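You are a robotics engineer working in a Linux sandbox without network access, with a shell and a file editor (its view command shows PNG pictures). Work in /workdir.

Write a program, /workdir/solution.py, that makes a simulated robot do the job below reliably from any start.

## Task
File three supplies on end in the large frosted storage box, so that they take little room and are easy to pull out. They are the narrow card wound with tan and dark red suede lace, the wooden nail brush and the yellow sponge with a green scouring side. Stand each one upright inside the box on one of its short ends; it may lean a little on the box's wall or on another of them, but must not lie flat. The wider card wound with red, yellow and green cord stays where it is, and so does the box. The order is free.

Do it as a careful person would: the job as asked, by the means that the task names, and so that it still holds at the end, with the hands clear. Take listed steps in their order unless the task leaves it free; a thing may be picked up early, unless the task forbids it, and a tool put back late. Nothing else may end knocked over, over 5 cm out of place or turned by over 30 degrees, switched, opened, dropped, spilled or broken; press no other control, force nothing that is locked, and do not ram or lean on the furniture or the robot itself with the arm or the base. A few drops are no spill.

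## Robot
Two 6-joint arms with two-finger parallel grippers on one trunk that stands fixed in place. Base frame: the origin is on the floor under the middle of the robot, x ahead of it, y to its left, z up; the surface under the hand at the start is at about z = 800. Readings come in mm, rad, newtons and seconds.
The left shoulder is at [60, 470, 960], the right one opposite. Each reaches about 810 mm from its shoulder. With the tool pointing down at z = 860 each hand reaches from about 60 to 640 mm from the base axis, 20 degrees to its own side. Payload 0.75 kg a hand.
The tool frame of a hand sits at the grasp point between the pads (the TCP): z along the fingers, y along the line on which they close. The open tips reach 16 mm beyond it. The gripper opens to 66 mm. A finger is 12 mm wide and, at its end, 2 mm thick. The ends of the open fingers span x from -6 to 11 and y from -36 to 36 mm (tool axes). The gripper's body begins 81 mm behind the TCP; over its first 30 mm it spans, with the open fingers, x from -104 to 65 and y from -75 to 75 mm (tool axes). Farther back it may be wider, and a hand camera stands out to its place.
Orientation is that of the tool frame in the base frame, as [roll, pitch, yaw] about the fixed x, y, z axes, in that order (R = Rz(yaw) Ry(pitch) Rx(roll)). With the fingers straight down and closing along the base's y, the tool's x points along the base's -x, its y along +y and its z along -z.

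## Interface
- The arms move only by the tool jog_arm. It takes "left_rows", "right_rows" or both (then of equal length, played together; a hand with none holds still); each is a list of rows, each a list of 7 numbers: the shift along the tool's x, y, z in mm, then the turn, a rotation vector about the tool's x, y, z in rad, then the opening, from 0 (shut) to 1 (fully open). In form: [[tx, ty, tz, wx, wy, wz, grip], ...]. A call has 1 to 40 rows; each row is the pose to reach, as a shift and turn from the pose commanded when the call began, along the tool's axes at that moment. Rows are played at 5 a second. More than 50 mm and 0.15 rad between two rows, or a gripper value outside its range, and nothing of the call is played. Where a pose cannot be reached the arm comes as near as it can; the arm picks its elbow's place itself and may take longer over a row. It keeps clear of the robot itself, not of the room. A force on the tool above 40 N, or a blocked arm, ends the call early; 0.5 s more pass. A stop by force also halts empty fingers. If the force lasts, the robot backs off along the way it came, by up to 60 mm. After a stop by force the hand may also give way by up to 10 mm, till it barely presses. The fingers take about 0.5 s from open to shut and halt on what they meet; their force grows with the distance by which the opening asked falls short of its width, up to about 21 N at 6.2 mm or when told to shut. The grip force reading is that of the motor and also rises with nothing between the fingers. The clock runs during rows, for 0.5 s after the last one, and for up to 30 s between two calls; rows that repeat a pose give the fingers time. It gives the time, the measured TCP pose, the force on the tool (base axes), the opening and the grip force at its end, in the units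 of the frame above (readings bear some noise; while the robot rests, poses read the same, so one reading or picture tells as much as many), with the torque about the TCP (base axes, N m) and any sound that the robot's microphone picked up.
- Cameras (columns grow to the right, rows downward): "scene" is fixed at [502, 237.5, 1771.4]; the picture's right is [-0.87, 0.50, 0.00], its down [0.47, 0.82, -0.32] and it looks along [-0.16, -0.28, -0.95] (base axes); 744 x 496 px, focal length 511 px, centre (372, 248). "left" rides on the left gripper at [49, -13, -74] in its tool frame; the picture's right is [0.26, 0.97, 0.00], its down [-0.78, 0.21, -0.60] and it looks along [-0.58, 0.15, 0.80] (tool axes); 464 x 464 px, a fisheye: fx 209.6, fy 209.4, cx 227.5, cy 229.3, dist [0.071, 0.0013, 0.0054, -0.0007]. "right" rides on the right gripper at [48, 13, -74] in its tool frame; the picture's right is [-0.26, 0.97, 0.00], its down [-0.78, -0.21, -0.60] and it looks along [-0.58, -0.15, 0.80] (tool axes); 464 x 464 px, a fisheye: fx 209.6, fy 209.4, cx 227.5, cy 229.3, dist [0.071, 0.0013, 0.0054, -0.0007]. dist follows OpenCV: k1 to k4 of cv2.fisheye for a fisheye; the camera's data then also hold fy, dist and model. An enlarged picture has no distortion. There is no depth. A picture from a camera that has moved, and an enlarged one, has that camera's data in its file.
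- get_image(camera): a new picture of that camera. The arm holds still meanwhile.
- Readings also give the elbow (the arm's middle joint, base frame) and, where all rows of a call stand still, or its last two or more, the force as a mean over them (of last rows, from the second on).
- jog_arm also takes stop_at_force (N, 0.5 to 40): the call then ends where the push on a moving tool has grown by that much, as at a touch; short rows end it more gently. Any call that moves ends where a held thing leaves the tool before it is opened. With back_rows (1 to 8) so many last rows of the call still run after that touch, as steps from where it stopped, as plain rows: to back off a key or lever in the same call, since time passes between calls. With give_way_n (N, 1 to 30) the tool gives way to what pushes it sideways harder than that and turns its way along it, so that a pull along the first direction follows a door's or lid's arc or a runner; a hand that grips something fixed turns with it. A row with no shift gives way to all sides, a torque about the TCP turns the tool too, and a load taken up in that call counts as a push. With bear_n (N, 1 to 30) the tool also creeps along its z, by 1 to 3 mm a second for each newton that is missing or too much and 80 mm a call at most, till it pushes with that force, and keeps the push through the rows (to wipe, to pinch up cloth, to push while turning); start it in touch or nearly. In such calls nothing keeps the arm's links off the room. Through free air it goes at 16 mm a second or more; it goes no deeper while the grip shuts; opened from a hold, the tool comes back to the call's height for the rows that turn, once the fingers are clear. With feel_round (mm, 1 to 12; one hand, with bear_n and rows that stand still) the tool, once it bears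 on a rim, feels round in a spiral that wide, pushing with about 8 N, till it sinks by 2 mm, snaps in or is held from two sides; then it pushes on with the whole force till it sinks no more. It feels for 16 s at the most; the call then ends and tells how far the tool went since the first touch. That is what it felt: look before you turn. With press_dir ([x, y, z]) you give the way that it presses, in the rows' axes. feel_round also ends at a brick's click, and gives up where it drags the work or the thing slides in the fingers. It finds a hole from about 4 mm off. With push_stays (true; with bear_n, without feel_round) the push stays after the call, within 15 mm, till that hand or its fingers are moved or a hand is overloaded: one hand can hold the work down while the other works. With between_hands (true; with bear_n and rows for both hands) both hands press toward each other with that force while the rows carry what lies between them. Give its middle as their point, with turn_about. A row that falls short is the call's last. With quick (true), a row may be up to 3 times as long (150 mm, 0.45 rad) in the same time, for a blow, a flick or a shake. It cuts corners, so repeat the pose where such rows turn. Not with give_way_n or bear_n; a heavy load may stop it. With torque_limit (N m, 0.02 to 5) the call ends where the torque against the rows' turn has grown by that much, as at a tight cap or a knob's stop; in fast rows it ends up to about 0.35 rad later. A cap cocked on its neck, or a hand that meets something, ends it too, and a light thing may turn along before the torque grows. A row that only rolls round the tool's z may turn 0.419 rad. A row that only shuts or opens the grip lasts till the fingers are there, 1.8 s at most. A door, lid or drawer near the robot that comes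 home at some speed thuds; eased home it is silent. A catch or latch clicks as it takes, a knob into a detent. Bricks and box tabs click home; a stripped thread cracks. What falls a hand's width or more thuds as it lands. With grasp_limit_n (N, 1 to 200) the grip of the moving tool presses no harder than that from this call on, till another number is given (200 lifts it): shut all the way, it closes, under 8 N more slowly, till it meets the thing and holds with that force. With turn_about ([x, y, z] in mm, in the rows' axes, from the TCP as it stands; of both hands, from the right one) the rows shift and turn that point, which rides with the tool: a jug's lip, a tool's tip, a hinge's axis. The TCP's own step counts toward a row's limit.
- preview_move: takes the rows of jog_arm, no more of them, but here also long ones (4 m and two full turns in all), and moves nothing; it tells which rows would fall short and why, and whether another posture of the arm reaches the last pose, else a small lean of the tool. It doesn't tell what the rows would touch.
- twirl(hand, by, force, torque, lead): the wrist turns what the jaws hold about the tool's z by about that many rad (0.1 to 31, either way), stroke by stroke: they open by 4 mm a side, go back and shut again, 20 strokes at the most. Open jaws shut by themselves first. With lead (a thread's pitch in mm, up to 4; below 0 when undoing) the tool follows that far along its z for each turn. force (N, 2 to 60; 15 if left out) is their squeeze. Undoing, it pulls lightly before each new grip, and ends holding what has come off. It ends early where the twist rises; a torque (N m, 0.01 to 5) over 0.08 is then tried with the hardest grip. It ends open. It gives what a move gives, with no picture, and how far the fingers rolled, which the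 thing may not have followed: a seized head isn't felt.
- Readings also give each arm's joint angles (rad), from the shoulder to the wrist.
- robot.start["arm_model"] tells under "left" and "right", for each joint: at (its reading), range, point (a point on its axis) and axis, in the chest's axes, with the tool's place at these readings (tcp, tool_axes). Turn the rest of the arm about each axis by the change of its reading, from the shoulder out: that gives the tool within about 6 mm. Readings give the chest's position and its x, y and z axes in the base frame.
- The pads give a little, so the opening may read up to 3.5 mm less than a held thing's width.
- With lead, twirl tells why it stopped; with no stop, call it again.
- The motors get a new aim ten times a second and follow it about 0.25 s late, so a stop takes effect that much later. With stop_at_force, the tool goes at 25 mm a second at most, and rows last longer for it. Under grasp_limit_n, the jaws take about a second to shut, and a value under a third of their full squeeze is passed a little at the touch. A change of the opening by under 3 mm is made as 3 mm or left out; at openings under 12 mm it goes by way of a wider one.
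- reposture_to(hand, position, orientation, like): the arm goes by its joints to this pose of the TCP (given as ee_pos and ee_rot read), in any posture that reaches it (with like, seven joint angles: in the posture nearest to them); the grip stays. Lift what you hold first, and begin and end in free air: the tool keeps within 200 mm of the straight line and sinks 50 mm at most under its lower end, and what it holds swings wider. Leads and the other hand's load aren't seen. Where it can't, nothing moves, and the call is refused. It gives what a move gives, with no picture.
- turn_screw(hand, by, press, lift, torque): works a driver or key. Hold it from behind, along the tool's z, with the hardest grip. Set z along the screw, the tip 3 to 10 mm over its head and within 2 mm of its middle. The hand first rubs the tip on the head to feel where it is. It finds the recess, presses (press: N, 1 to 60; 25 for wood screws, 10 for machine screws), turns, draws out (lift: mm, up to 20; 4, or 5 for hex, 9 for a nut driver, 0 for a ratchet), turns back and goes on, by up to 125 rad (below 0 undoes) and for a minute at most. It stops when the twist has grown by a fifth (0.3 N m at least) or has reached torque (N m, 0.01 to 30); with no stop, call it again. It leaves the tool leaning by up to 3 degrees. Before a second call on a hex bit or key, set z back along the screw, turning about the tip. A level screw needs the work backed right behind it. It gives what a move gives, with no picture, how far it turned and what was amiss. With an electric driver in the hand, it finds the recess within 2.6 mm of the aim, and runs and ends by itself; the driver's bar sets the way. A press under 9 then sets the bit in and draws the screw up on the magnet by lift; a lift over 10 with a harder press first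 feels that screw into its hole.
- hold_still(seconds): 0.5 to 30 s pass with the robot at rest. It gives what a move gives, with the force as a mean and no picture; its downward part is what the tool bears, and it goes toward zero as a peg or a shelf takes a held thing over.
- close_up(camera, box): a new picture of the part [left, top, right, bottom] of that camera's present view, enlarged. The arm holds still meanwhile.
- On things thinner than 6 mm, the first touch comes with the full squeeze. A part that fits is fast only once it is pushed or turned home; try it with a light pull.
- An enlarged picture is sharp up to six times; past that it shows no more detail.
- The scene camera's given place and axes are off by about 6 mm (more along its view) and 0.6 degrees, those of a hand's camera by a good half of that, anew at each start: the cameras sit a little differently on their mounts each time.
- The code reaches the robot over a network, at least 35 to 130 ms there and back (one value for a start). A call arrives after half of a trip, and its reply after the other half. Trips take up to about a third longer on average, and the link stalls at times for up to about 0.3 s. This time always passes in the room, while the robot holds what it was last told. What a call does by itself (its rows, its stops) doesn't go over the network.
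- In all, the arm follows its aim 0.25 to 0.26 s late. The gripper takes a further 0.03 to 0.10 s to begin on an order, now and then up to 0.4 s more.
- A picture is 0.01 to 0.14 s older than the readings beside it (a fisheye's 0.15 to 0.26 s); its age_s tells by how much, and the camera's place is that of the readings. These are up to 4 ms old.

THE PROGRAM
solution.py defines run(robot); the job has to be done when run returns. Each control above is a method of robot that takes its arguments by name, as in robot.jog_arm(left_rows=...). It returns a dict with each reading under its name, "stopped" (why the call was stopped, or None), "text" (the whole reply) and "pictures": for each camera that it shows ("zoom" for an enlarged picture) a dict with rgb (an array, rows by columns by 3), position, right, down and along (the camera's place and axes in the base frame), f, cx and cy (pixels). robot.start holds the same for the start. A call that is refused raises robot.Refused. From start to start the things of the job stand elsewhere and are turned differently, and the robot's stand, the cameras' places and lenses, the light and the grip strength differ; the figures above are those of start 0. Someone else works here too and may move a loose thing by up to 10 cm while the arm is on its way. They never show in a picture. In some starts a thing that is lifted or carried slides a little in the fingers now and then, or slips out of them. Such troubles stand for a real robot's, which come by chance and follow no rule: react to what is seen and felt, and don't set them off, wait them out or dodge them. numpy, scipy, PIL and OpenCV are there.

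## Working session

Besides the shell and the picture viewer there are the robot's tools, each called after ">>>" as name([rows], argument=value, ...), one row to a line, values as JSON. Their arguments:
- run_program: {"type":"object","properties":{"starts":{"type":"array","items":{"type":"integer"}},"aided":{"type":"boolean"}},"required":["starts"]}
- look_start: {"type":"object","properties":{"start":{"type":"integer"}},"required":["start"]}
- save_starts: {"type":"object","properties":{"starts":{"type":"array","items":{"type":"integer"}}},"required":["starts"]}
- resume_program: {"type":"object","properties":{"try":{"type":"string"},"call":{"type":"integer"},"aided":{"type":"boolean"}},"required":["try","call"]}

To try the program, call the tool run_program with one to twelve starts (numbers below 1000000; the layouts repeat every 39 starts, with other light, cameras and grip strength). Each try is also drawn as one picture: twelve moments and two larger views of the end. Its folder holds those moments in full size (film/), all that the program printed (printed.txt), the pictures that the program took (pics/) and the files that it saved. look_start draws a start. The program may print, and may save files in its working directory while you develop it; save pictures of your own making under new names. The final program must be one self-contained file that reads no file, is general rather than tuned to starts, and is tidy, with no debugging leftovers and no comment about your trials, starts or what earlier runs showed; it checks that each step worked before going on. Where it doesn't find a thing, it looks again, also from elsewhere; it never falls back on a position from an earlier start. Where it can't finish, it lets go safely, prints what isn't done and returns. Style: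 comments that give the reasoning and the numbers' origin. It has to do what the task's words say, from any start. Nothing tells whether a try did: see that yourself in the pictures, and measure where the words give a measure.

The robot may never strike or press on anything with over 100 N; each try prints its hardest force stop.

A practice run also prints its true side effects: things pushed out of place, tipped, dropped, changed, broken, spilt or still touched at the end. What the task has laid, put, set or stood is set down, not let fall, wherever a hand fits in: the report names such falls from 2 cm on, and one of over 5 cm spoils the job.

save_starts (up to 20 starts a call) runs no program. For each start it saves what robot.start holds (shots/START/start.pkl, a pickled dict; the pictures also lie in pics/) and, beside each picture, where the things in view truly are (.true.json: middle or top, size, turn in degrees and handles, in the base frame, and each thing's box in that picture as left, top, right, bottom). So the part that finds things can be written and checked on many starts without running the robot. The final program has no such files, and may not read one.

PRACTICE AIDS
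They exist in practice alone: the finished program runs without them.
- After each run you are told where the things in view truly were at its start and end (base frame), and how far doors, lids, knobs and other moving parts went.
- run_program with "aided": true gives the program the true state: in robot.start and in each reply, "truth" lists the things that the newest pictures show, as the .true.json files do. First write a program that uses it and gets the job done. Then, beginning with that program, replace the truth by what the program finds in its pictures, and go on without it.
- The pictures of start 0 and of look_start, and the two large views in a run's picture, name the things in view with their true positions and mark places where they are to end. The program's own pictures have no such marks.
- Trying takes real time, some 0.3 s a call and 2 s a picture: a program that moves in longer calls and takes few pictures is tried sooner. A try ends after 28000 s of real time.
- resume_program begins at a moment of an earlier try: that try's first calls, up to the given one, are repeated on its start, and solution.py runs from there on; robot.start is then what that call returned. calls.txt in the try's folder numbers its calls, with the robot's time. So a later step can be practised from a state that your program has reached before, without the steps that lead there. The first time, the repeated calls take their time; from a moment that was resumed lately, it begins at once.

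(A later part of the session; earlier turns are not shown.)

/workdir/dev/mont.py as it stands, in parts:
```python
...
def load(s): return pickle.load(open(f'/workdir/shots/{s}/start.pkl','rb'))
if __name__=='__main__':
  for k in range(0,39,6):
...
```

View /workdir/dev/m0.png

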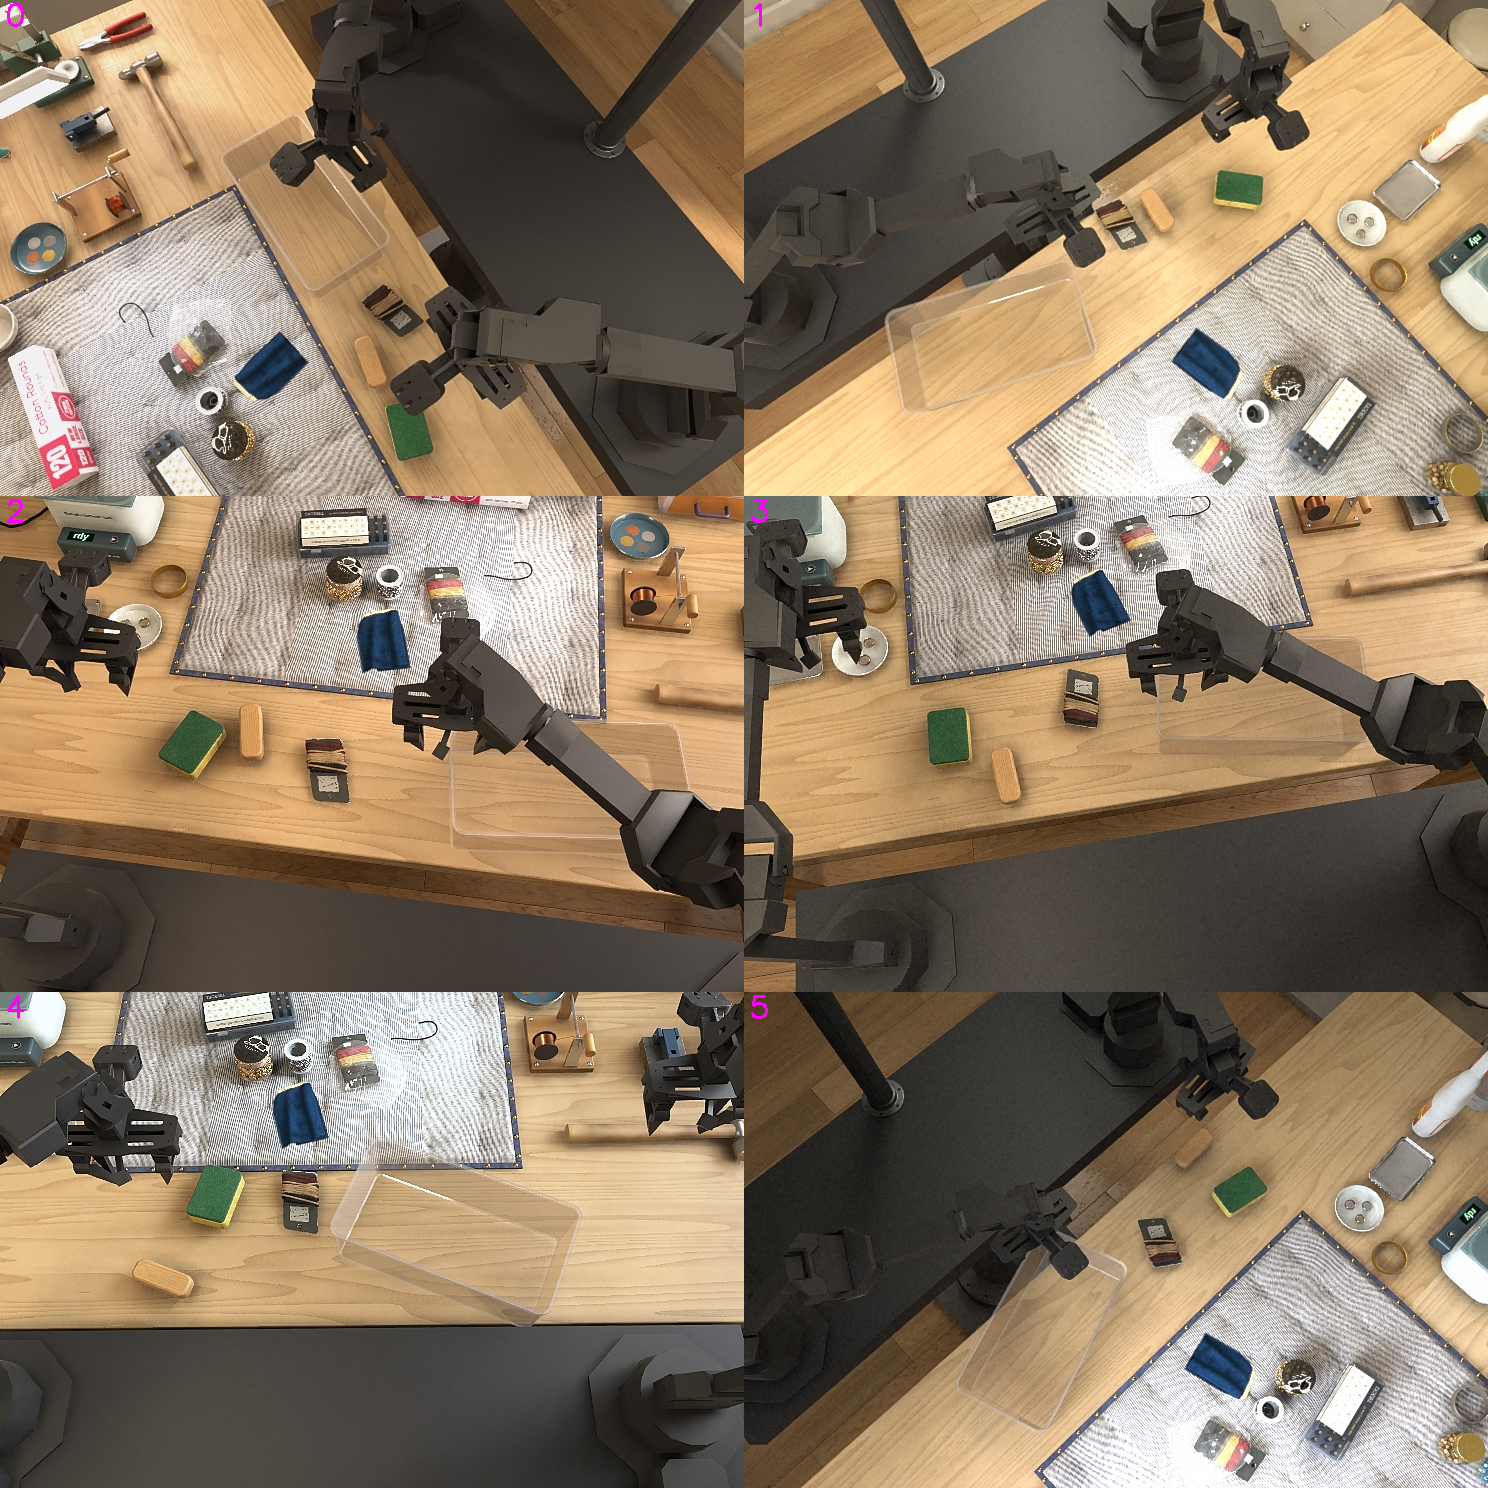

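View /workdir/dev/m6.png

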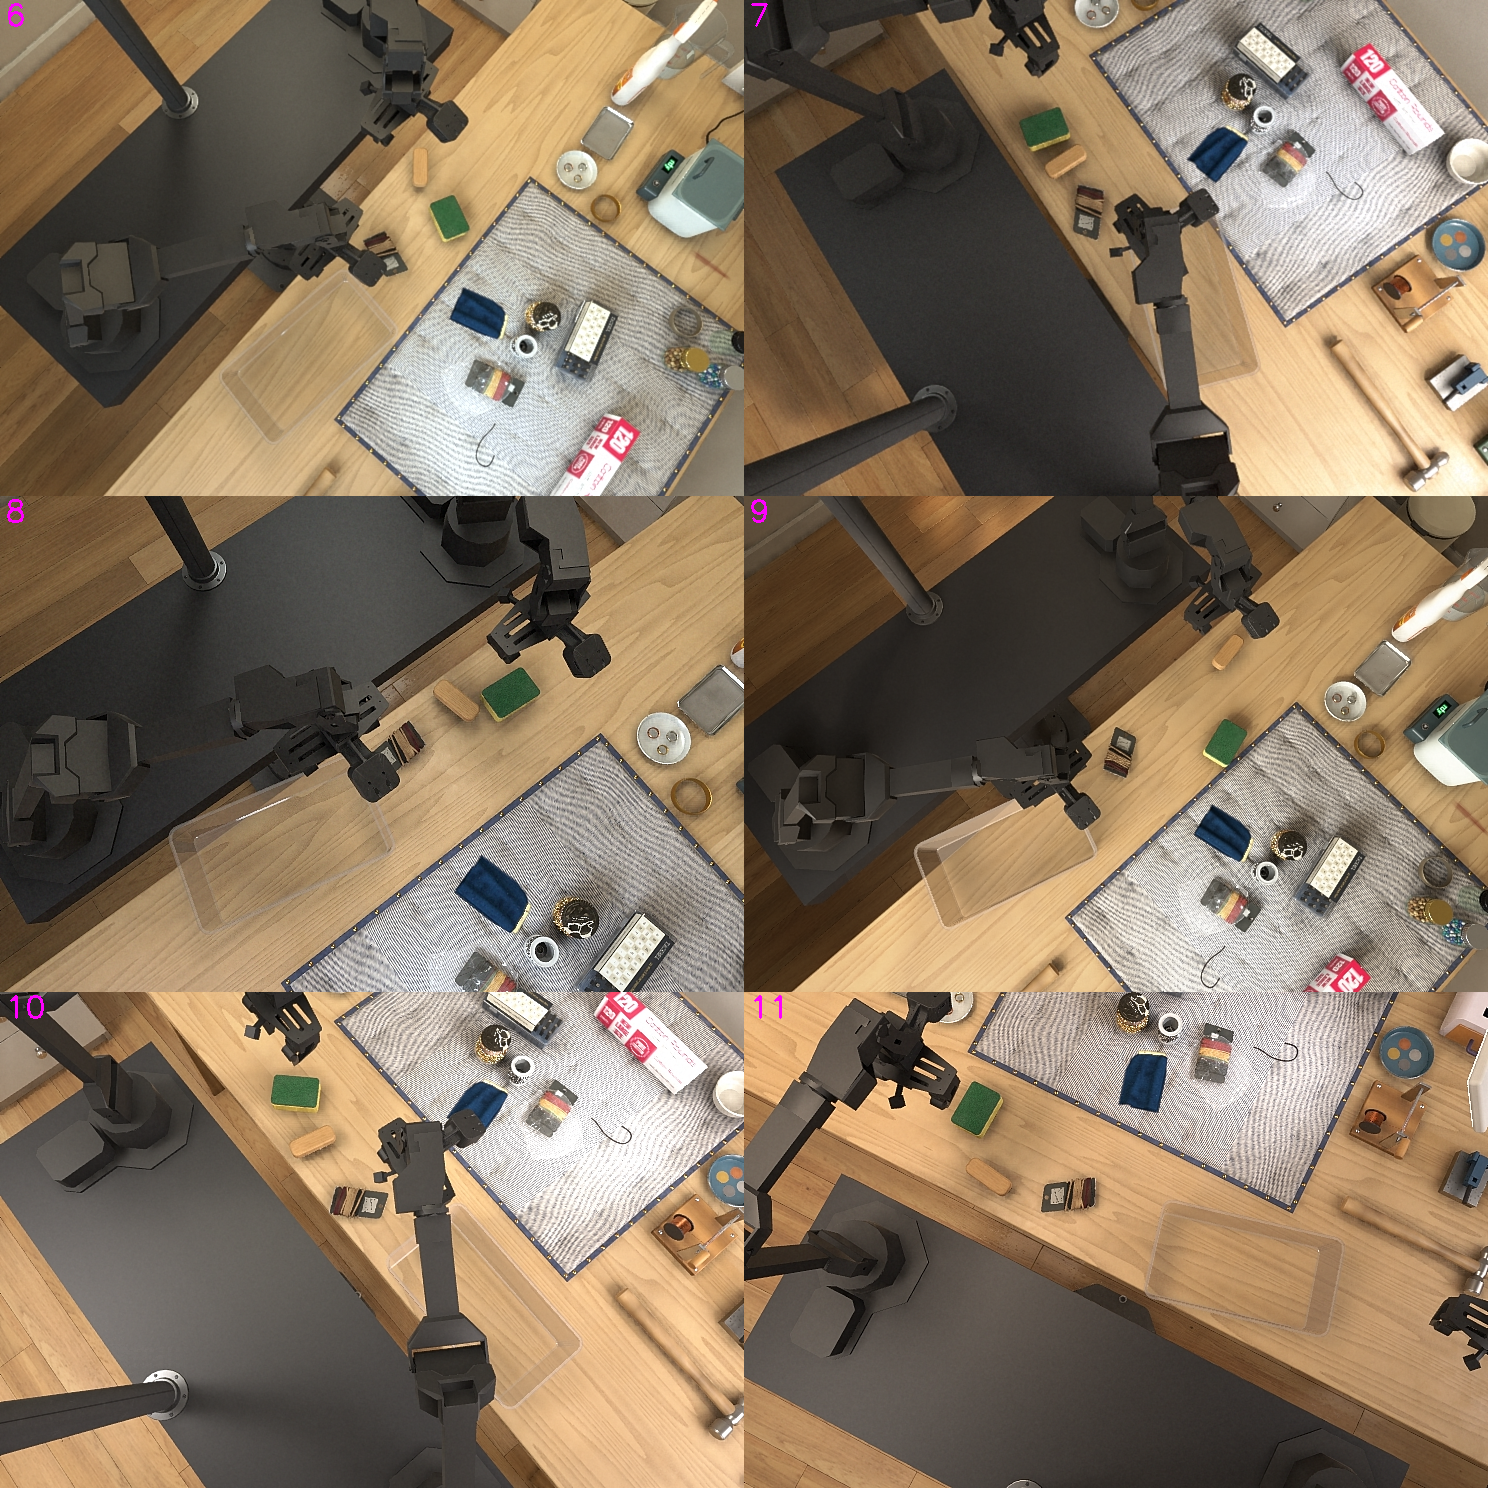

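```bash
cd /workdir; cat > solution.py <<'E'
import numpy as np, pickle
def run(robot):
    print(robot.start.keys())
    for t in robot.start['truth']: print(t)
    r=robot.close_up(camera='scene', box=[350,270,440,345])
    print(r['text']); print({k:(v if k!='rgb' else v.shape) for k,v in r['pictures']['zoom'].items()})
    r=robot.close_up(camera='scene', box=[335,325,405,395])
    r=robot.close_up(camera='scene', box=[370,390,450,470])
    r=robot.close_up(camera='scene', box=[205,105,405,305])
    r=robot.close_up(camera='left', box=[100,70,200,160])
    print(r['text']); print({k:(v if k!='rgb' else v.shape) for k,v in r['pictures']['zoom'].items()})
    r=robot.close_up(camera='right', box=[290,95,390,195])
    r=robot.jog_arm(left_rows=[[0,0,10,0,0,0,1]])
    print(r['text']); print(r.keys(), r['pictures'].keys())
    r=robot.preview_move(left_rows=[[0,0,100,0,0,0,1],[0,0,100,0,1.5,0,1]])
    print(r)
E
```

```text
(no output)
```

>>> run_program(starts=[0], aided=true)

```text
start 0: the program ran to its end; ended at 1 s after 8 calls; force stops 0; side effects: none; picture: runs/003_start0/film.png
truly, at the start (base frame, mm): suede lace card middle [365.0, 87.0, 812.0], turned 13.0 degrees; frosted storage box top [412.0, -172.0, 803.0], turned 95.0 degrees; nail brush middle [451.0, 150.0, 817.0], turned -100.0 degrees; sponge middle [451.0, 285.0, 816.0]; frosted storage box middle [412.0, -172.0, 852.0], turned 95.0 degrees; polishing cloth middle [618.0, 60.0, 813.0], its own corners [[680.0, 45.0, 811.0], [662.0, 106.0, 815.0], [549.0, 93.0, 811.0], [571.0, 11.0, 811.0]], 46% lying open; rouge cloth middle [624.0, 65.0, 813.0], its own corners [[689.0, 52.0, 813.0], [670.0, 106.0, 813.0], [561.0, 77.0, 814.0], [575.0, 22.0, 813.0]],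 100% lying open; clear cord bag middle [701.0, -52.0, 822.0]
truly, at the end (base frame, mm): suede lace card middle [365.0, 87.0, 812.0], turned 13.0 degrees; frosted storage box top [412.0, -172.0, 803.0], turned 95.0 degrees; nail brush middle [451.0, 150.0, 817.0], turned -100.0 degrees; sponge middle [451.0, 285.0, 816.0]; frosted storage box middle [412.0, -172.0, 852.0], turned 95.0 degrees; polishing cloth middle [618.0, 60.0, 813.0], its own corners [[680.0, 45.0, 811.0], [662.0, 106.0, 815.0], [549.0, 93.0, 811.0], [571.0, 11.0, 811.0]], 46% lying open; rouge cloth middle [624.0, 65.0, 813.0], its own corners [[689.0, 52.0, 813.0], [670.0, 106.0, 813.0], [561.0, 77.0, 814.0], [575.0, 22.0, 813.0]], 100% lying open; clear cord bag middle [701.0, -52.0, 822.0]
, 1.0, 0.0], [0.0, 0.0, 1.0]]
dict_keys(['stopped', 'text', 'time', 'left_ee_pos', 'left_ee_rot', 'left_force', 'left_moment', 'left_width', 'left_gripper_force', 'left_joint angles', 'left_elbow', 'right_ee_pos', 'right_ee_rot', 'right_force', 'right_moment', 'right_width', 'right_gripper_force', 'right_joint angles', 'right_elbow', "left joints allow a turn about the tool's z of", 'chest position', 'chest axes', 'truth', 'pictures']) dict_keys([])
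{'stopped': None, 'text': 'left hand would fall short: row 2 (row 2: joint 5 at its end (1 is at the shoulder); short by 2.0 mm and 0.471 rad; no clear posture reaches the last pose from here; it does with the tool turned by [-0.035, 0.0, 0.524] rad about the base axes)', 'left hand would fall short': 'row 2 (row 2: joint 5 at its end (1 is at the shoulder); short by 2.0 mm and 0.471 rad; no clear posture reaches the last pose from here; it does with the tool turned by [-0.035, 0.0, 0.524] rad about the base axes)', 'truth': [{'name': 'suede lace card', 'centre': [365.0, 87.0, 812.0], 'size': [65.0, 111.0, 24.0], 'yaw': 13.0, 'tilt': 0, 'foot_top_z': [800.0, 824.0]}, {'name': 'frosted storage box', 'top': [412.0, -172.0, 803.0], 'size': [300.0, 144.0], 'yaw': 95.0}, {'name': 'nail brush', 'centre': [451.0, 150.0, 817.0], 'size': [95.0, 36.0, 34.0], 'yaw': -100.0, 'tilt': 0, 'foot_top_z': [800.0, 834.0]}, {'name': 'sponge', 'centre': [451.0, 285.0, 816.0], 'corners': [[492.0, 320.0, 829.0], [435.0, 336.0, 803.0], [410.0, 250.0, 803.0], [468.0, 234.0, 817.0]], 'top_z': 832.0}, {'name': 'frosted storage box', 'centre': [412.0, -172.0, 852.0], 'size': [328.0, 173.0, 105.0], 'yaw': 95.0, 'tilt': 0, 'foot_top_z': [800.0, 905.0]}, {'name': 'polishing cloth', 'centre': [618.0, 60.0, 813.0], 'corners': [[682.0, 46.0, 816.0], [662.0, 106.0, 815.0], [549.0, 93.0, 811.0], [571.0, 11.0, 811.0]], 'top_z': 822.0, 'own_corners': [[680.0, 45.0, 811.0], [662.0, 106.0, 815.0], [549.0, 93.0, 811.0], [571.0, 11.0, 811.0]], 'lies_open': 0.46}, {'name': 'rouge cloth', 'centre': [624.0, 65.0, 813.0], 'corners': [[689.0, 52.0, 813.0], [670.0, 106.0, 813.0], [561.0, 77.0, 814.0], [575.0, 22.0, 813.0]], 'top_z': 814.0, 'own_corners': [[689.0, 52.0, 813.0], [670.0, 106.0, 813.0], [561.0, 77.0, 814.0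], [575.0, 22.0, 813.0]], 'lies_open': 1.0}, {'name': 'clear cord bag', 'centre': [701.0, -52.0, 822.0], 'corners': [[762.0, -20.0, 832.0], [677.0, 14.0, 814.0], [626.0, -91.0, 813.0], [723.0, -133.0, 820.0]], 'top_z': 856.0}], 'pictures': {}}
```

```bash
cd /workdir; ls -R runs/003_start0; cat runs/003_start0/printed.txt | cut -c1-400; cat runs/003_start0/calls.txt; python3 -c "
import cv2,glob,numpy as np
f=sorted(glob.glob('runs/003_start0/pics/*zoom*.png'))
ims=[cv2.imread(x) for x in f]
print([i.shape for i in ims])
ims=[cv2.resize(i,(int(i.shape[1]*500/i.shape[0]),500)) for i in ims]
a=np.hstack(ims[:3]); b=np.hstack(ims[3:]); w=max(a.shape[1],b.shape[1])
M=np.zeros((1000,w,3),np.uint8); M[:500,:a.shape[1]]=a; M[500:,:b.shape[1]]=b
cv2.imwrite('dev/a.png',M)"
```

```text
runs/003_start0:
calls.txt
film
film.png
pics
printed.txt
solution.py

runs/003_start0/film:
00_0s.png
01_0s.png
02_0s.png
03_0s.png
04_0s.png
05_0s.png
06_1s.png
07_1s.png
08_1s.png
09_1s.png
10_1s.png
11_1s.png

runs/003_start0/pics:
000_left.json
000_left.png
000_right.json
000_right.png
000_scene.json
000_scene.png
001_zoom.json
001_zoom.png
002_zoom.json
002_zoom.png
003_zoom.json
003_zoom.png
004_zoom.json
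004_zoom.png
005_zoom.json
005_zoom.png
006_zoom.json
006_zoom.png
dict_keys(['stopped', 'text', 'time', 'left_ee_pos', 'left_ee_rot', 'left_force', 'left_moment', 'left_width', 'left_gripper_force', 'left_joint angles', 'left_elbow', 'right_ee_pos', 'right_ee_rot', 'right_force', 'right_moment', 'right_width', 'right_gripper_force', 'right_joint angles', 'right_elbow', 'chest position', 'chest axes', 'truth', 'pictures', 'arm_model'])
{'name': 'suede lace card', 'centre': [365.0, 87.0, 812.0], 'size': [65.0, 111.0, 24.0], 'yaw': 13.0, 'tilt': 0, 'foot_top_z': [800.0, 824.0]}
{'name': 'frosted storage box', 'top': [412.0, -172.0, 803.0], 'size': [300.0, 144.0], 'yaw': 95.0}
{'name': 'nail brush', 'centre': [451.0, 150.0, 817.0], 'size': [95.0, 36.0, 34.0], 'yaw': -100.0, 'tilt': 0, 'foot_top_z': [800.0, 834.0]}
{'name': 'sponge', 'centre': [451.0, 285.0, 816.0], 'corners': [[492.0, 320.0, 829.0], [435.0, 336.0, 803.0], [410.0, 250.0, 803.0], [468.0, 234.0, 817.0]], 'top_z': 832.0}
{'name': 'frosted storage box', 'centre': [412.0, -172.0, 852.0], 'size': [328.0, 173.0, 105.0], 'yaw': 95.0, 'tilt': 0, 'foot_top_z': [800.0, 905.0]}
{'name': 'polishing cloth', 'centre': [618.0, 60.0, 813.0], 'corners': [[682.0, 46.0, 816.0], [662.0, 106.0, 815.0], [549.0, 93.0, 811.0], [571.0, 11.0, 811.0]], 'top_z': 822.0, 'own_corners': [[680.0, 45.0, 811.0], [662.0, 106.0, 815.0], [549.0, 93.0, 811.0], [571.0, 11.0, 811.0]], 'lies_open': 0.46}
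{'name': 'rouge cloth', 'centre': [624.0, 65.0, 813.0], 'corners': [[689.0, 52.0, 813.0], [670.0, 106.0, 813.0], [561.0, 77.0, 814.0], [575.0, 22.0, 813.0]], 'top_z': 814.0, 'own_corners': [[689.0, 52.0, 813.0], [670.0, 106.0, 813.0], [561.0, 77.0, 814.0], [575.0, 22.0, 813.0]], 'lies_open': 1.0}
{'name': 'clear cord bag', 'centre': [701.0, -52.0, 822.0], 'corners': [[762.0, -20.0, 832.0], [677.0, 14.0, 814.0], [626.0, -91.0, 813.0], [723.0, -133.0, 820.0]], 'top_z': 856.0}
6.61 times; it has an f, cx and cy of its own
{'position': array([ 502. ,  237.5, 1771.4]), 'right': array([-0.8669,  0.4984,  0.    ]), 'down': array([ 0.4715,  0.8201, -0.3242]), 'along': array([-0.1616, -0.281 , -0.946 ]), 'f': 3382.0, 'cx': 219.9, 'cy': -145.5, 'age_s': 0.047, 'rgb': (496, 744, 3)}
3.27 times; it has an f, cx and cy of its own
{'position': array([ 302.9,  214.7, 1152.7]), 'right': array([-0.2544,  0.967 ,  0.0093]), 'down': array([0.7818, 0.2   , 0.5906]), 'along': array([ 0.5692,  0.1575, -0.807 ]), 'f': 684.4, 'cx': 556.5, 'cy': 697.2, 'age_s': 0.203, 'rgb': (464, 464, 3)}
time: 1.2
left_ee_pos: [351.0, 228.1, 1069.7]
left_ee_rot: [3.133, -0.011, 3.14]
left_force: [5.8, -3.4, 6.3]
left_moment: [0.18, 0.34, 0.01]
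left_width: 65.9
left_gripper_force: 0.0
left_joint angles: [0.693, 0.073, 0.0, 1.449, 0.002, 1.634, 0.691]
left_elbow: [122.9, 418.0, 1255.1]
right_ee_pos: [339.2, -101.5, 1049.2]
right_ee_rot: [-3.133, -0.009, 3.136]
right_force: [1.2, 3.1, 0.7]
right_moment: [-0.22, 0.07, -0.01]
right_width: 65.9
right_gripper_force: 0.0
right_joint angles: [0.922, 0.379, 0.0, 1.084, 0.002, 1.691, 0.927]
right_elbow: [161.0, -336.8, 1217.1]
left joints allow a turn about the tool's z of: [3.665, -2.269]
chest position: [-0.2, 0.0, 960.0]
chest axes: [[1.0, 0.0, 0.0], [0.0, 1.0, 0.0], [0.0, 0.0, 1.0]]
dict_keys(['stopped', 'text', 'time', 'left_ee_pos', 'left_ee_rot', 'left_force', 'left_moment', 'left_width', 'left_gripper_force', 'left_joint angles', 'left_elbow', 'right_ee_pos', 'right_ee_rot', 'right_force', 'right_moment', 'right_width', 'right_gripper_force', 'right_joint angles', 'right_elbow', "left joints allow a turn about the tool's z of", 'chest position', 'chest axes', 'truth', 'pi
{'stopped': None, 'text': 'left hand would fall short: row 2 (row 2: joint 5 at its end (1 is at the shoulder); short by 2.0 mm and 0.471 rad; no clear posture reaches the last pose from here; it does with the tool turned by [-0.035, 0.0, 0.524] rad about the base axes)', 'left hand would fall short': 'row 2 (row 2: joint 5 at its end (1 is at the shoulder); short by 2.0 mm and 0.471 rad; no clear
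1 0.1 s close_up
2 0.1 s close_up
3 0.2 s close_up
4 0.3 s close_up
5 0.3 s close_up
6 0.4 s close_up
7 1.2 s jog_arm
8 1.2 s preview_move
[(496, 744, 3), (496, 744, 3), (496, 744, 3), (496, 744, 3), (464, 464, 3), (464, 464, 3)]
```

View /workdir/dev/a.png

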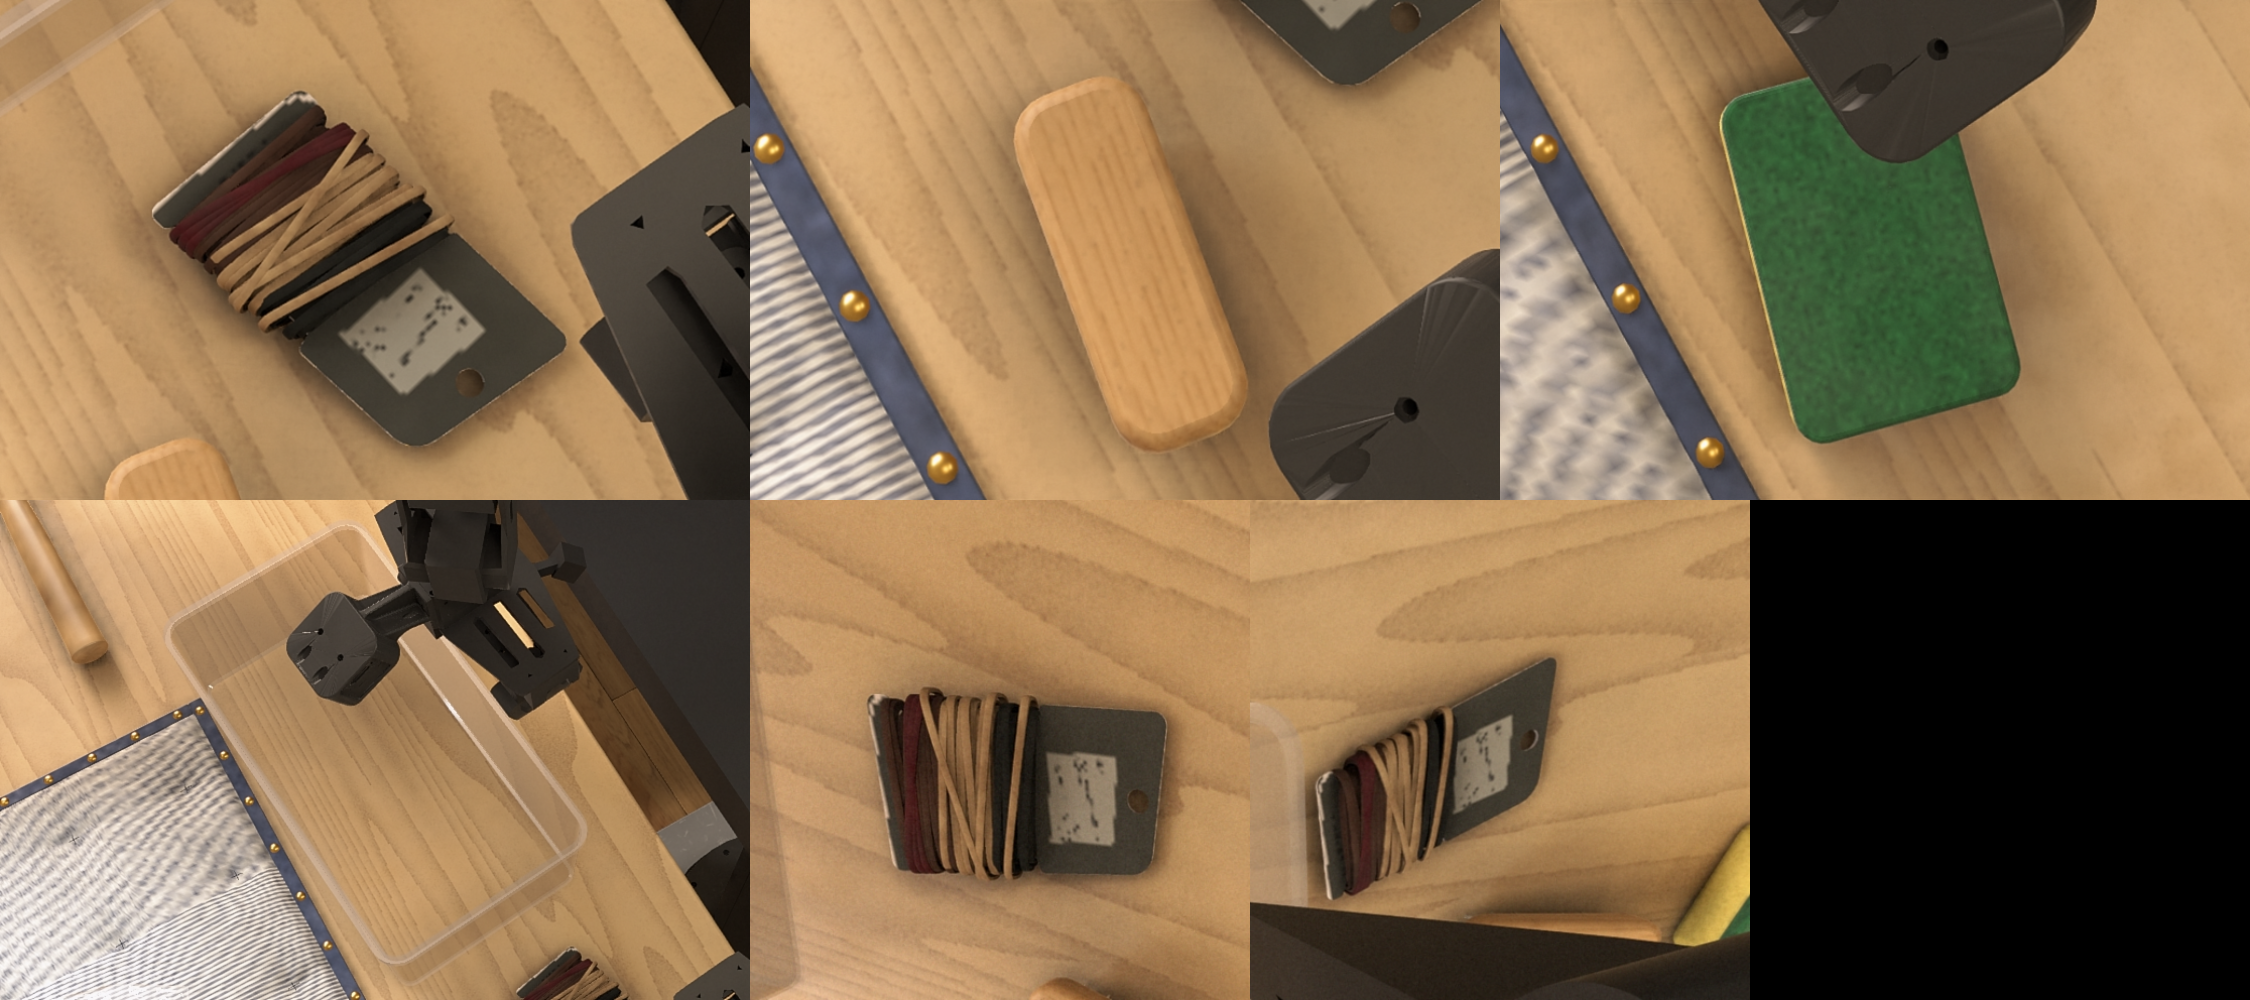

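```bash
cd /workdir; cat > dev/lib0.py <<'E'
import numpy as np, cv2, pickle
from scipy.spatial.transform import Rotation as Rot

def unit(v):
    v=np.asarray(v,float); return v/np.linalg.norm(v)
def rv(v): return cv2.Rodrigues(np.asarray(v,float))[0]
def logr(R): return Rot.from_matrix(R).as_rotvec()
def pose(R,p):
    T=np.eye(4); T[:3,:3]=R; T[:3,3]=p; return T
def inv(T): return pose(T[:3,:3].T,-T[:3,:3].T@T[:3,3])
def tool(p,z,y):
    z=unit(z); y=np.asarray(y,float); y=unit(y-z*(y@z)); return pose(np.column_stack([np.cross(y,z),y,z]),p)
def toolx(p,z,x):
    z=unit(z); x=np.asarray(x,float); x=unit(x-z*(x@z)); return pose(np.column_stack([x,np.cross(z,x),z]),p)
J=[0,1,3,4,5,6]
class Arm:
    def __init__(s,start,side):
        m=start['arm_model'][side]; s.side=side
        C=np.array(start['chest axes']).T; c=np.array(start['chest position'])
        s.q0=np.array(m['at'])[J]; s.lim=np.array(m['range'])[J]
        s.pt=(np.array(m['point'])[J])@C.T+c; s.ax=np.array([unit(C@a) for a in np.array(m['axis'])[J]])
        s.T0=pose(Rot.from_matrix(C@np.array(m['tool_axes']).T).as_matrix(),C@np.array(m['tcp'])+c)
    def fk(s,q,jac=False):
        T=np.eye(4); P=[];A=[]
        for i in range(6):
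            P.append(T[:3,:3]@s.pt[i]+T[:3,3]); A.append(T[:3,:3]@s.ax[i])
            R=rv(s.ax[i]*(q[i]-s.q0[i])); T=T@pose(R,s.pt[i]-R@s.pt[i])
        T=T@s.T0
        if not jac: return T
        P=np.array(P);A=np.array(A)
        return T,np.vstack([np.cross(A,T[:3,3]-P).T,A.T*200]),P
    def ik(s,T,q,it=60):
        q=np.array(q,float)
        for _ in range(it):
            F,Jm,_=s.fk(q,True)
            e=np.r_[T[:3,3]-F[:3,3],200*logr(T[:3,:3]@F[:3,:3].T)]
            if np.linalg.norm(e)<0.2: break
            d=np.linalg.solve(Jm.T@Jm+25*np.eye(6),Jm.T@e)
            q=q+d*min(1,0.4/np.abs(d).max())
        return q,np.linalg.norm(e)
class Bot:
    def __init__(s,robot):
        s.r=robot; s.last=robot.start; s.grip={'left':1.,'right':1.}
        try: am=robot.start; s.arm={h:Arm(am,h) for h in ('left','right')}
        except KeyError: s.arm=None
    def T(s,h): return pose(Rot.from_euler('xyz',s.last[h+'_ee_rot']).as_matrix(),s.last[h+'_ee_pos'])
    def q(s,h): return np.array(s.last[h+'_joint angles'])[J]
    def play(s,h,Ts,grip=None,**kw):
        if grip is not None: s.grip[h]=grip
        base=s.T(h)
        while Ts:
            chunk,Ts=Ts[:40],Ts[40:]
            rows=[]
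            for T in chunk:
                D=inv(base)@T; rows.append([*map(float,D[:3,3]),*map(float,logr(D[:3,:3])),s.grip[h]])
            s.last=s.r.jog_arm(**{h+'_rows':rows},**kw); base=chunk[-1]
            if s.last['stopped']: print('STOPPED',s.last['stopped']); break
        return s.last
    def line(s,h,T,step=30,turn=0.11,grip=None,hold=0,**kw):
        A=s.T(h); w=logr(A[:3,:3].T@T[:3,:3]); d=T[:3,3]-A[:3,3]
        n=max(1,int(np.ceil(max(np.linalg.norm(d)/step,np.linalg.norm(w)/turn))))
        Ts=[pose(A[:3,:3]@rv(w*k/n),A[:3,3]+d*k/n) for k in range(1,n+1)]+[T]*hold
        return s.play(h,Ts,grip,**kw)
    def joint(s,h,q1,step=30,turn=0.11,**kw):
        a=s.arm[h]; q0=s.q(h); fine=[a.fk(q0+(q1-q0)*k/50) for k in range(51)]
        n=max(max(np.linalg.norm(B[:3,3]-A[:3,3])/step,np.linalg.norm(logr(A[:3,:3].T@B[:3,:3]))/turn) for A,B in zip(fine,fine[1:]))*50
        n=max(1,int(np.ceil(n))); off=s.T(h)@inv(fine[0])
        return s.play(h,[off@a.fk(q0+(q1-q0)*k/n) for k in range(1,n+1)],**kw)
    def go(s,h,T,**kw):
        q,e=s.arm[h].ik(T,s.q(h)); print('go',h,np.round(q,2),round(e,1))
        r=s.joint(h,q,**kw); s.err(h,T); return r
    def err(s,h,T):
        A=s.T(h); print('  err',np.round(A[:3,3]-T[:3,3],1),np.round(np.degrees(logr(A[:3,:3]@T[:3,:3].T)),1),'F',s.last[h+'_force'],'w',s.last[h+'_width'],s.last[h+'_gripper_force'])
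    def setgrip(s,h,g,n=3,**kw):
        s.grip[h]=g; s.last=s.r.jog_arm(**{h+'_rows':[[0,0,0,0,0,0,g]]*n},**kw); return s.last
def project(pic,P):
    P=np.asarray(P,float); d=P-pic['position']
    x,y,z=d@pic['right'],d@pic['down'],d@pic['along']
    if pic.get('model')=='fisheye':
        r=np.hypot(x,y)+1e-9; t=np.arctan2(r,z); k=pic['dist']; t2=t*t
        td=t*(1+t2*(k[0]+t2*(k[1]+t2*(k[2]+t2*k[3]))))
        return np.stack([pic['cx']+pic['f']*td*x/r,pic['cy']+pic['fy']*td*y/r],-1)
    return np.stack([pic['cx']+pic['f']*x/z,pic['cy']+pic.get('fy',pic['f'])*y/z],-1)
def thing(tr,name):
    for t in tr:
        if t['name']==name and 'centre' in t: return t
E
cat > dev/e1.py <<'E'
def run(robot):
    b=Bot(robot); tr=robot.start['truth']
    sc=robot.start['pictures']['scene']
    def zoom(cam,P,half):
        pic=sc if cam=='scene' else robot.get_image(camera=cam)['pictures'][cam]
        u,v=project(pic,P); 
        return robot.close_up(camera=cam,box=[int(max(0,u-half)),int(max(0,v-half)),int(min(463 if cam!='scene' else 743,u+half)),int(min(463 if cam!='scene' else 495,v+half))])
    card=np.array(thing(tr,'suede lace card')['centre']); brush=np.array(thing(tr,'nail brush')['centre']); sp=np.array(thing(tr,'sponge')['centre'])
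    b.go('right',toolx([300,-350,1100],[0,0,-1],[-1,0,0]))
    # low side views with the left hand camera
    for p,z in [([300,330,850],[0.3,-0.6,-0.7]),([560,260,860],[0.0,-0.6,-0.8]),([230,150,850],[0.5,-0.1,-0.8])]:
        T=toolx(p,z,[0,0,-1])
        b.go('left',toolx(np.array(p)+[0,0,110],z,[0,0,-1]))
        b.line('left',T); b.err('left',T)
        zoom('left',card,45); zoom('left',brush,45)
        b.line('left',toolx(np.array(p)+[0,0,110],z,[0,0,-1]))
    # the left gripper seen by the right camera
    b.go('left',toolx([350,100,1000],[0,0,-1],[-1,0,0]))
    b.go('right',toolx([350,-130,1080],[0,1,-0.7],[0,0,-1]))
    zoom('right',[350,100,1080],90)
    b.go('left',toolx([350,100,1000],[0,0,-1],[0,1,0]))
    zoom('right',[350,100,1080],90)
    b.setgrip('left',0.)
    zoom('right',[350,100,1080],90)
    robot.get_image(camera='left')
    b.err('left',b.T('left'))
E
cat dev/lib0.py dev/e1.py > solution.py
cat > dev/sheet.py <<'E'
import sys,cv2,glob,numpy as np
def sheet(files,out,cols=4,h=460):
    ims=[]
    for f in files:
        i=cv2.imread(f); i=cv2.resize(i,(int(i.shape[1]*h/i.shape[0]),h),interpolation=cv2.INTER_AREA)
        cv2.putText(i,f.split('/')[-1][:-4],(4,16),0,0.55,(255,0,255),2); ims.append(i)
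    rows=[np.hstack(ims[k:k+cols]) for k in range(0,len(ims),cols)]
    w=max(r.shape[1] for r in rows)
    cv2.imwrite(out,np.vstack([np.pad(r,((0,0),(0,w-r.shape[1]),(0,0))) for r in rows]))
if __name__=='__main__':
    sheet(sys.argv[3:],'/workdir/dev/a.png',int(sys.argv[1]),int(sys.argv[2]))
E
```

```text
(no output)
```

>>> run_program(starts=[0], aided=true)

```text
start 0: the program ran to its end; ended at 37 s after 33 calls; force stops 0; side effects: none; picture: runs/004_start0/film.png
truly, at the start (base frame, mm): suede lace card middle [365.0, 87.0, 812.0], turned 13.0 degrees; frosted storage box top [412.0, -172.0, 803.0], turned 95.0 degrees; nail brush middle [451.0, 150.0, 817.0], turned -100.0 degrees; sponge middle [451.0, 285.0, 816.0]; frosted storage box middle [412.0, -172.0, 852.0], turned 95.0 degrees; polishing cloth middle [618.0, 60.0, 813.0], its own corners [[680.0, 45.0, 811.0], [662.0, 106.0, 815.0], [549.0, 93.0, 811.0], [571.0, 11.0, 811.0]], 46% lying open; rouge cloth middle [624.0, 65.0, 813.0], its own corners [[689.0, 52.0, 813.0], [670.0, 106.0, 813.0], [561.0, 77.0, 814.0], [575.0, 22.0, 813.0]], 100% lying open; clear cord bag middle [701.0, -52.0, 822.0]
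truly, at the end (base frame, mm): suede lace card middle [365.0, 87.0, 812.0], turned 13.0 degrees; frosted storage box top [412.0, -172.0, 803.0], turned 95.0 degrees; nail brush middle [451.0, 150.0, 817.0], turned -100.0 degrees; sponge middle [451.0, 285.0, 816.0]; frosted storage box middle [412.0, -172.0, 852.0], turned 95.0 degrees; polishing cloth middle [618.0, 60.0, 813.0], its own corners [[680.0, 45.0, 811.0], [662.0, 106.0, 815.0], [549.0, 93.0, 811.0], [571.0, 11.0, 811.0]], 46% lying open; rouge cloth middle [624.0, 65.0, 813.0], its own corners [[689.0, 52.0, 813.0], [670.0, 106.0, 813.0], [561.0, 77.0, 814.0], [575.0, 22.0, 813.0]], 100% lying open; gold chain spool middle [724.0, 149.0, 834.0], turned -90.0 degrees; silver chain spool middle [731.0, 68.0, 829.0], turned -90.0 degrees; clear cord bag middle [701.0, -52.0, 822.0]; leather cord card middle [730.0, -35.0, 817.0], turned -90.0 degrees
truly, parts that move: punch case lid turns from 0 (shut) to 105 (open) degrees: -0 at the start, -0 to -0 on the way, -0 at the end
go right [ 0.46 -0.29  1.74  0.    1.69  0.46] 0.0
  err [ 3.3  2.2 -1.5] [0.3 0.4 0.3] F [11.9, 7.6, 6.5] w 65.9 0.1
go left [ 0.09 -0.46  2.56  0.93  0.82 -1.6 ] 0.0
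  err [ 0.8 -2.5 -0.6] [-0.2  0.6 -0.7] F [11.9, -1.5, 0.3] w 65.9 0.0
  err [2.9 0.3 7. ] [-0.2 -1.7 -0. ] F [2.2, 0.0, 5.6] w 65.9 0.2
go left [ 0.18  0.57  1.17  0.65  1.33 -1.53] 0.1
  err [0.1 0.7 9.6] [-0.  -0.7  0. ] F [-19.2, 2.9, -4.3] w 65.9 0.1
  err [ 3.1 -0.1  4.6] [ 0.1 -0.2 -0.5] F [4.2, 0.0, 5.2] w 65.9 0.2
go left [ 1.36 -0.07  2.11 -0.64  0.96  1.5 ] 0.0
  err [ 3.4 -0.9  2.5] [ 1.2 -2.3  0.2] F [3.2, -12.8, 0.7] w 65.9 0.1
  err [-0.9 -5.1 12.9] [-2.1 -0.7 -0.1] F [-0.8, -2.2, 4.9] w 65.9 0.0
go left [0.91 0.4  1.22 0.   1.52 0.9 ] 0.0
  err [ 0.2  1.8 12. ] [-1.1 -0.5  0.2] F [-10.9, 13.6, -6.3] w 65.9 0.0
go right [ 0.55 -0.04  1.84  0.99  1.   -1.44] 0.0
  err [ 0.6 -3.1  9.5] [ 0.1 -1.1 -0.2] F [2.3, -0.6, 7.1] w 65.9 0.1
go left [ 0.91  0.4   1.22 -0.    1.52 -0.67] 0.0
  err [1.3 0.  3.3] [-0.5  0.1  0.5] F [-0.4, 0.5, 3.8] w 65.9 0.0
  err [0. 0. 0.] [0. 0. 0.] F [-0.8, -0.1, 3.8] w 0.0 16.6
```

```bash
cd /workdir; ls runs/004_start0/pics/*.png; python3 dev/sheet.py 4 460 $(ls runs/004_start0/pics/*.png | grep -v 000_ | head -12)
```

```text
runs/004_start0/pics/000_left.png
runs/004_start0/pics/000_right.png
runs/004_start0/pics/000_scene.png
runs/004_start0/pics/005_left.png
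runs/004_start0/pics/006_zoom.png
runs/004_start0/pics/007_left.png
runs/004_start0/pics/008_zoom.png
runs/004_start0/pics/013_left.png
runs/004_start0/pics/014_zoom.png
runs/004_start0/pics/015_left.png
runs/004_start0/pics/016_zoom.png
runs/004_start0/pics/021_left.png
runs/004_start0/pics/022_zoom.png
runs/004_start0/pics/023_left.png
runs/004_start0/pics/024_zoom.png
runs/004_start0/pics/029_right.png
runs/004_start0/pics/030_zoom.png
runs/004_start0/pics/032_right.png
runs/004_start0/pics/033_zoom.png
runs/004_start0/pics/036_right.png
runs/004_start0/pics/037_zoom.png
runs/004_start0/pics/038_left.png
```

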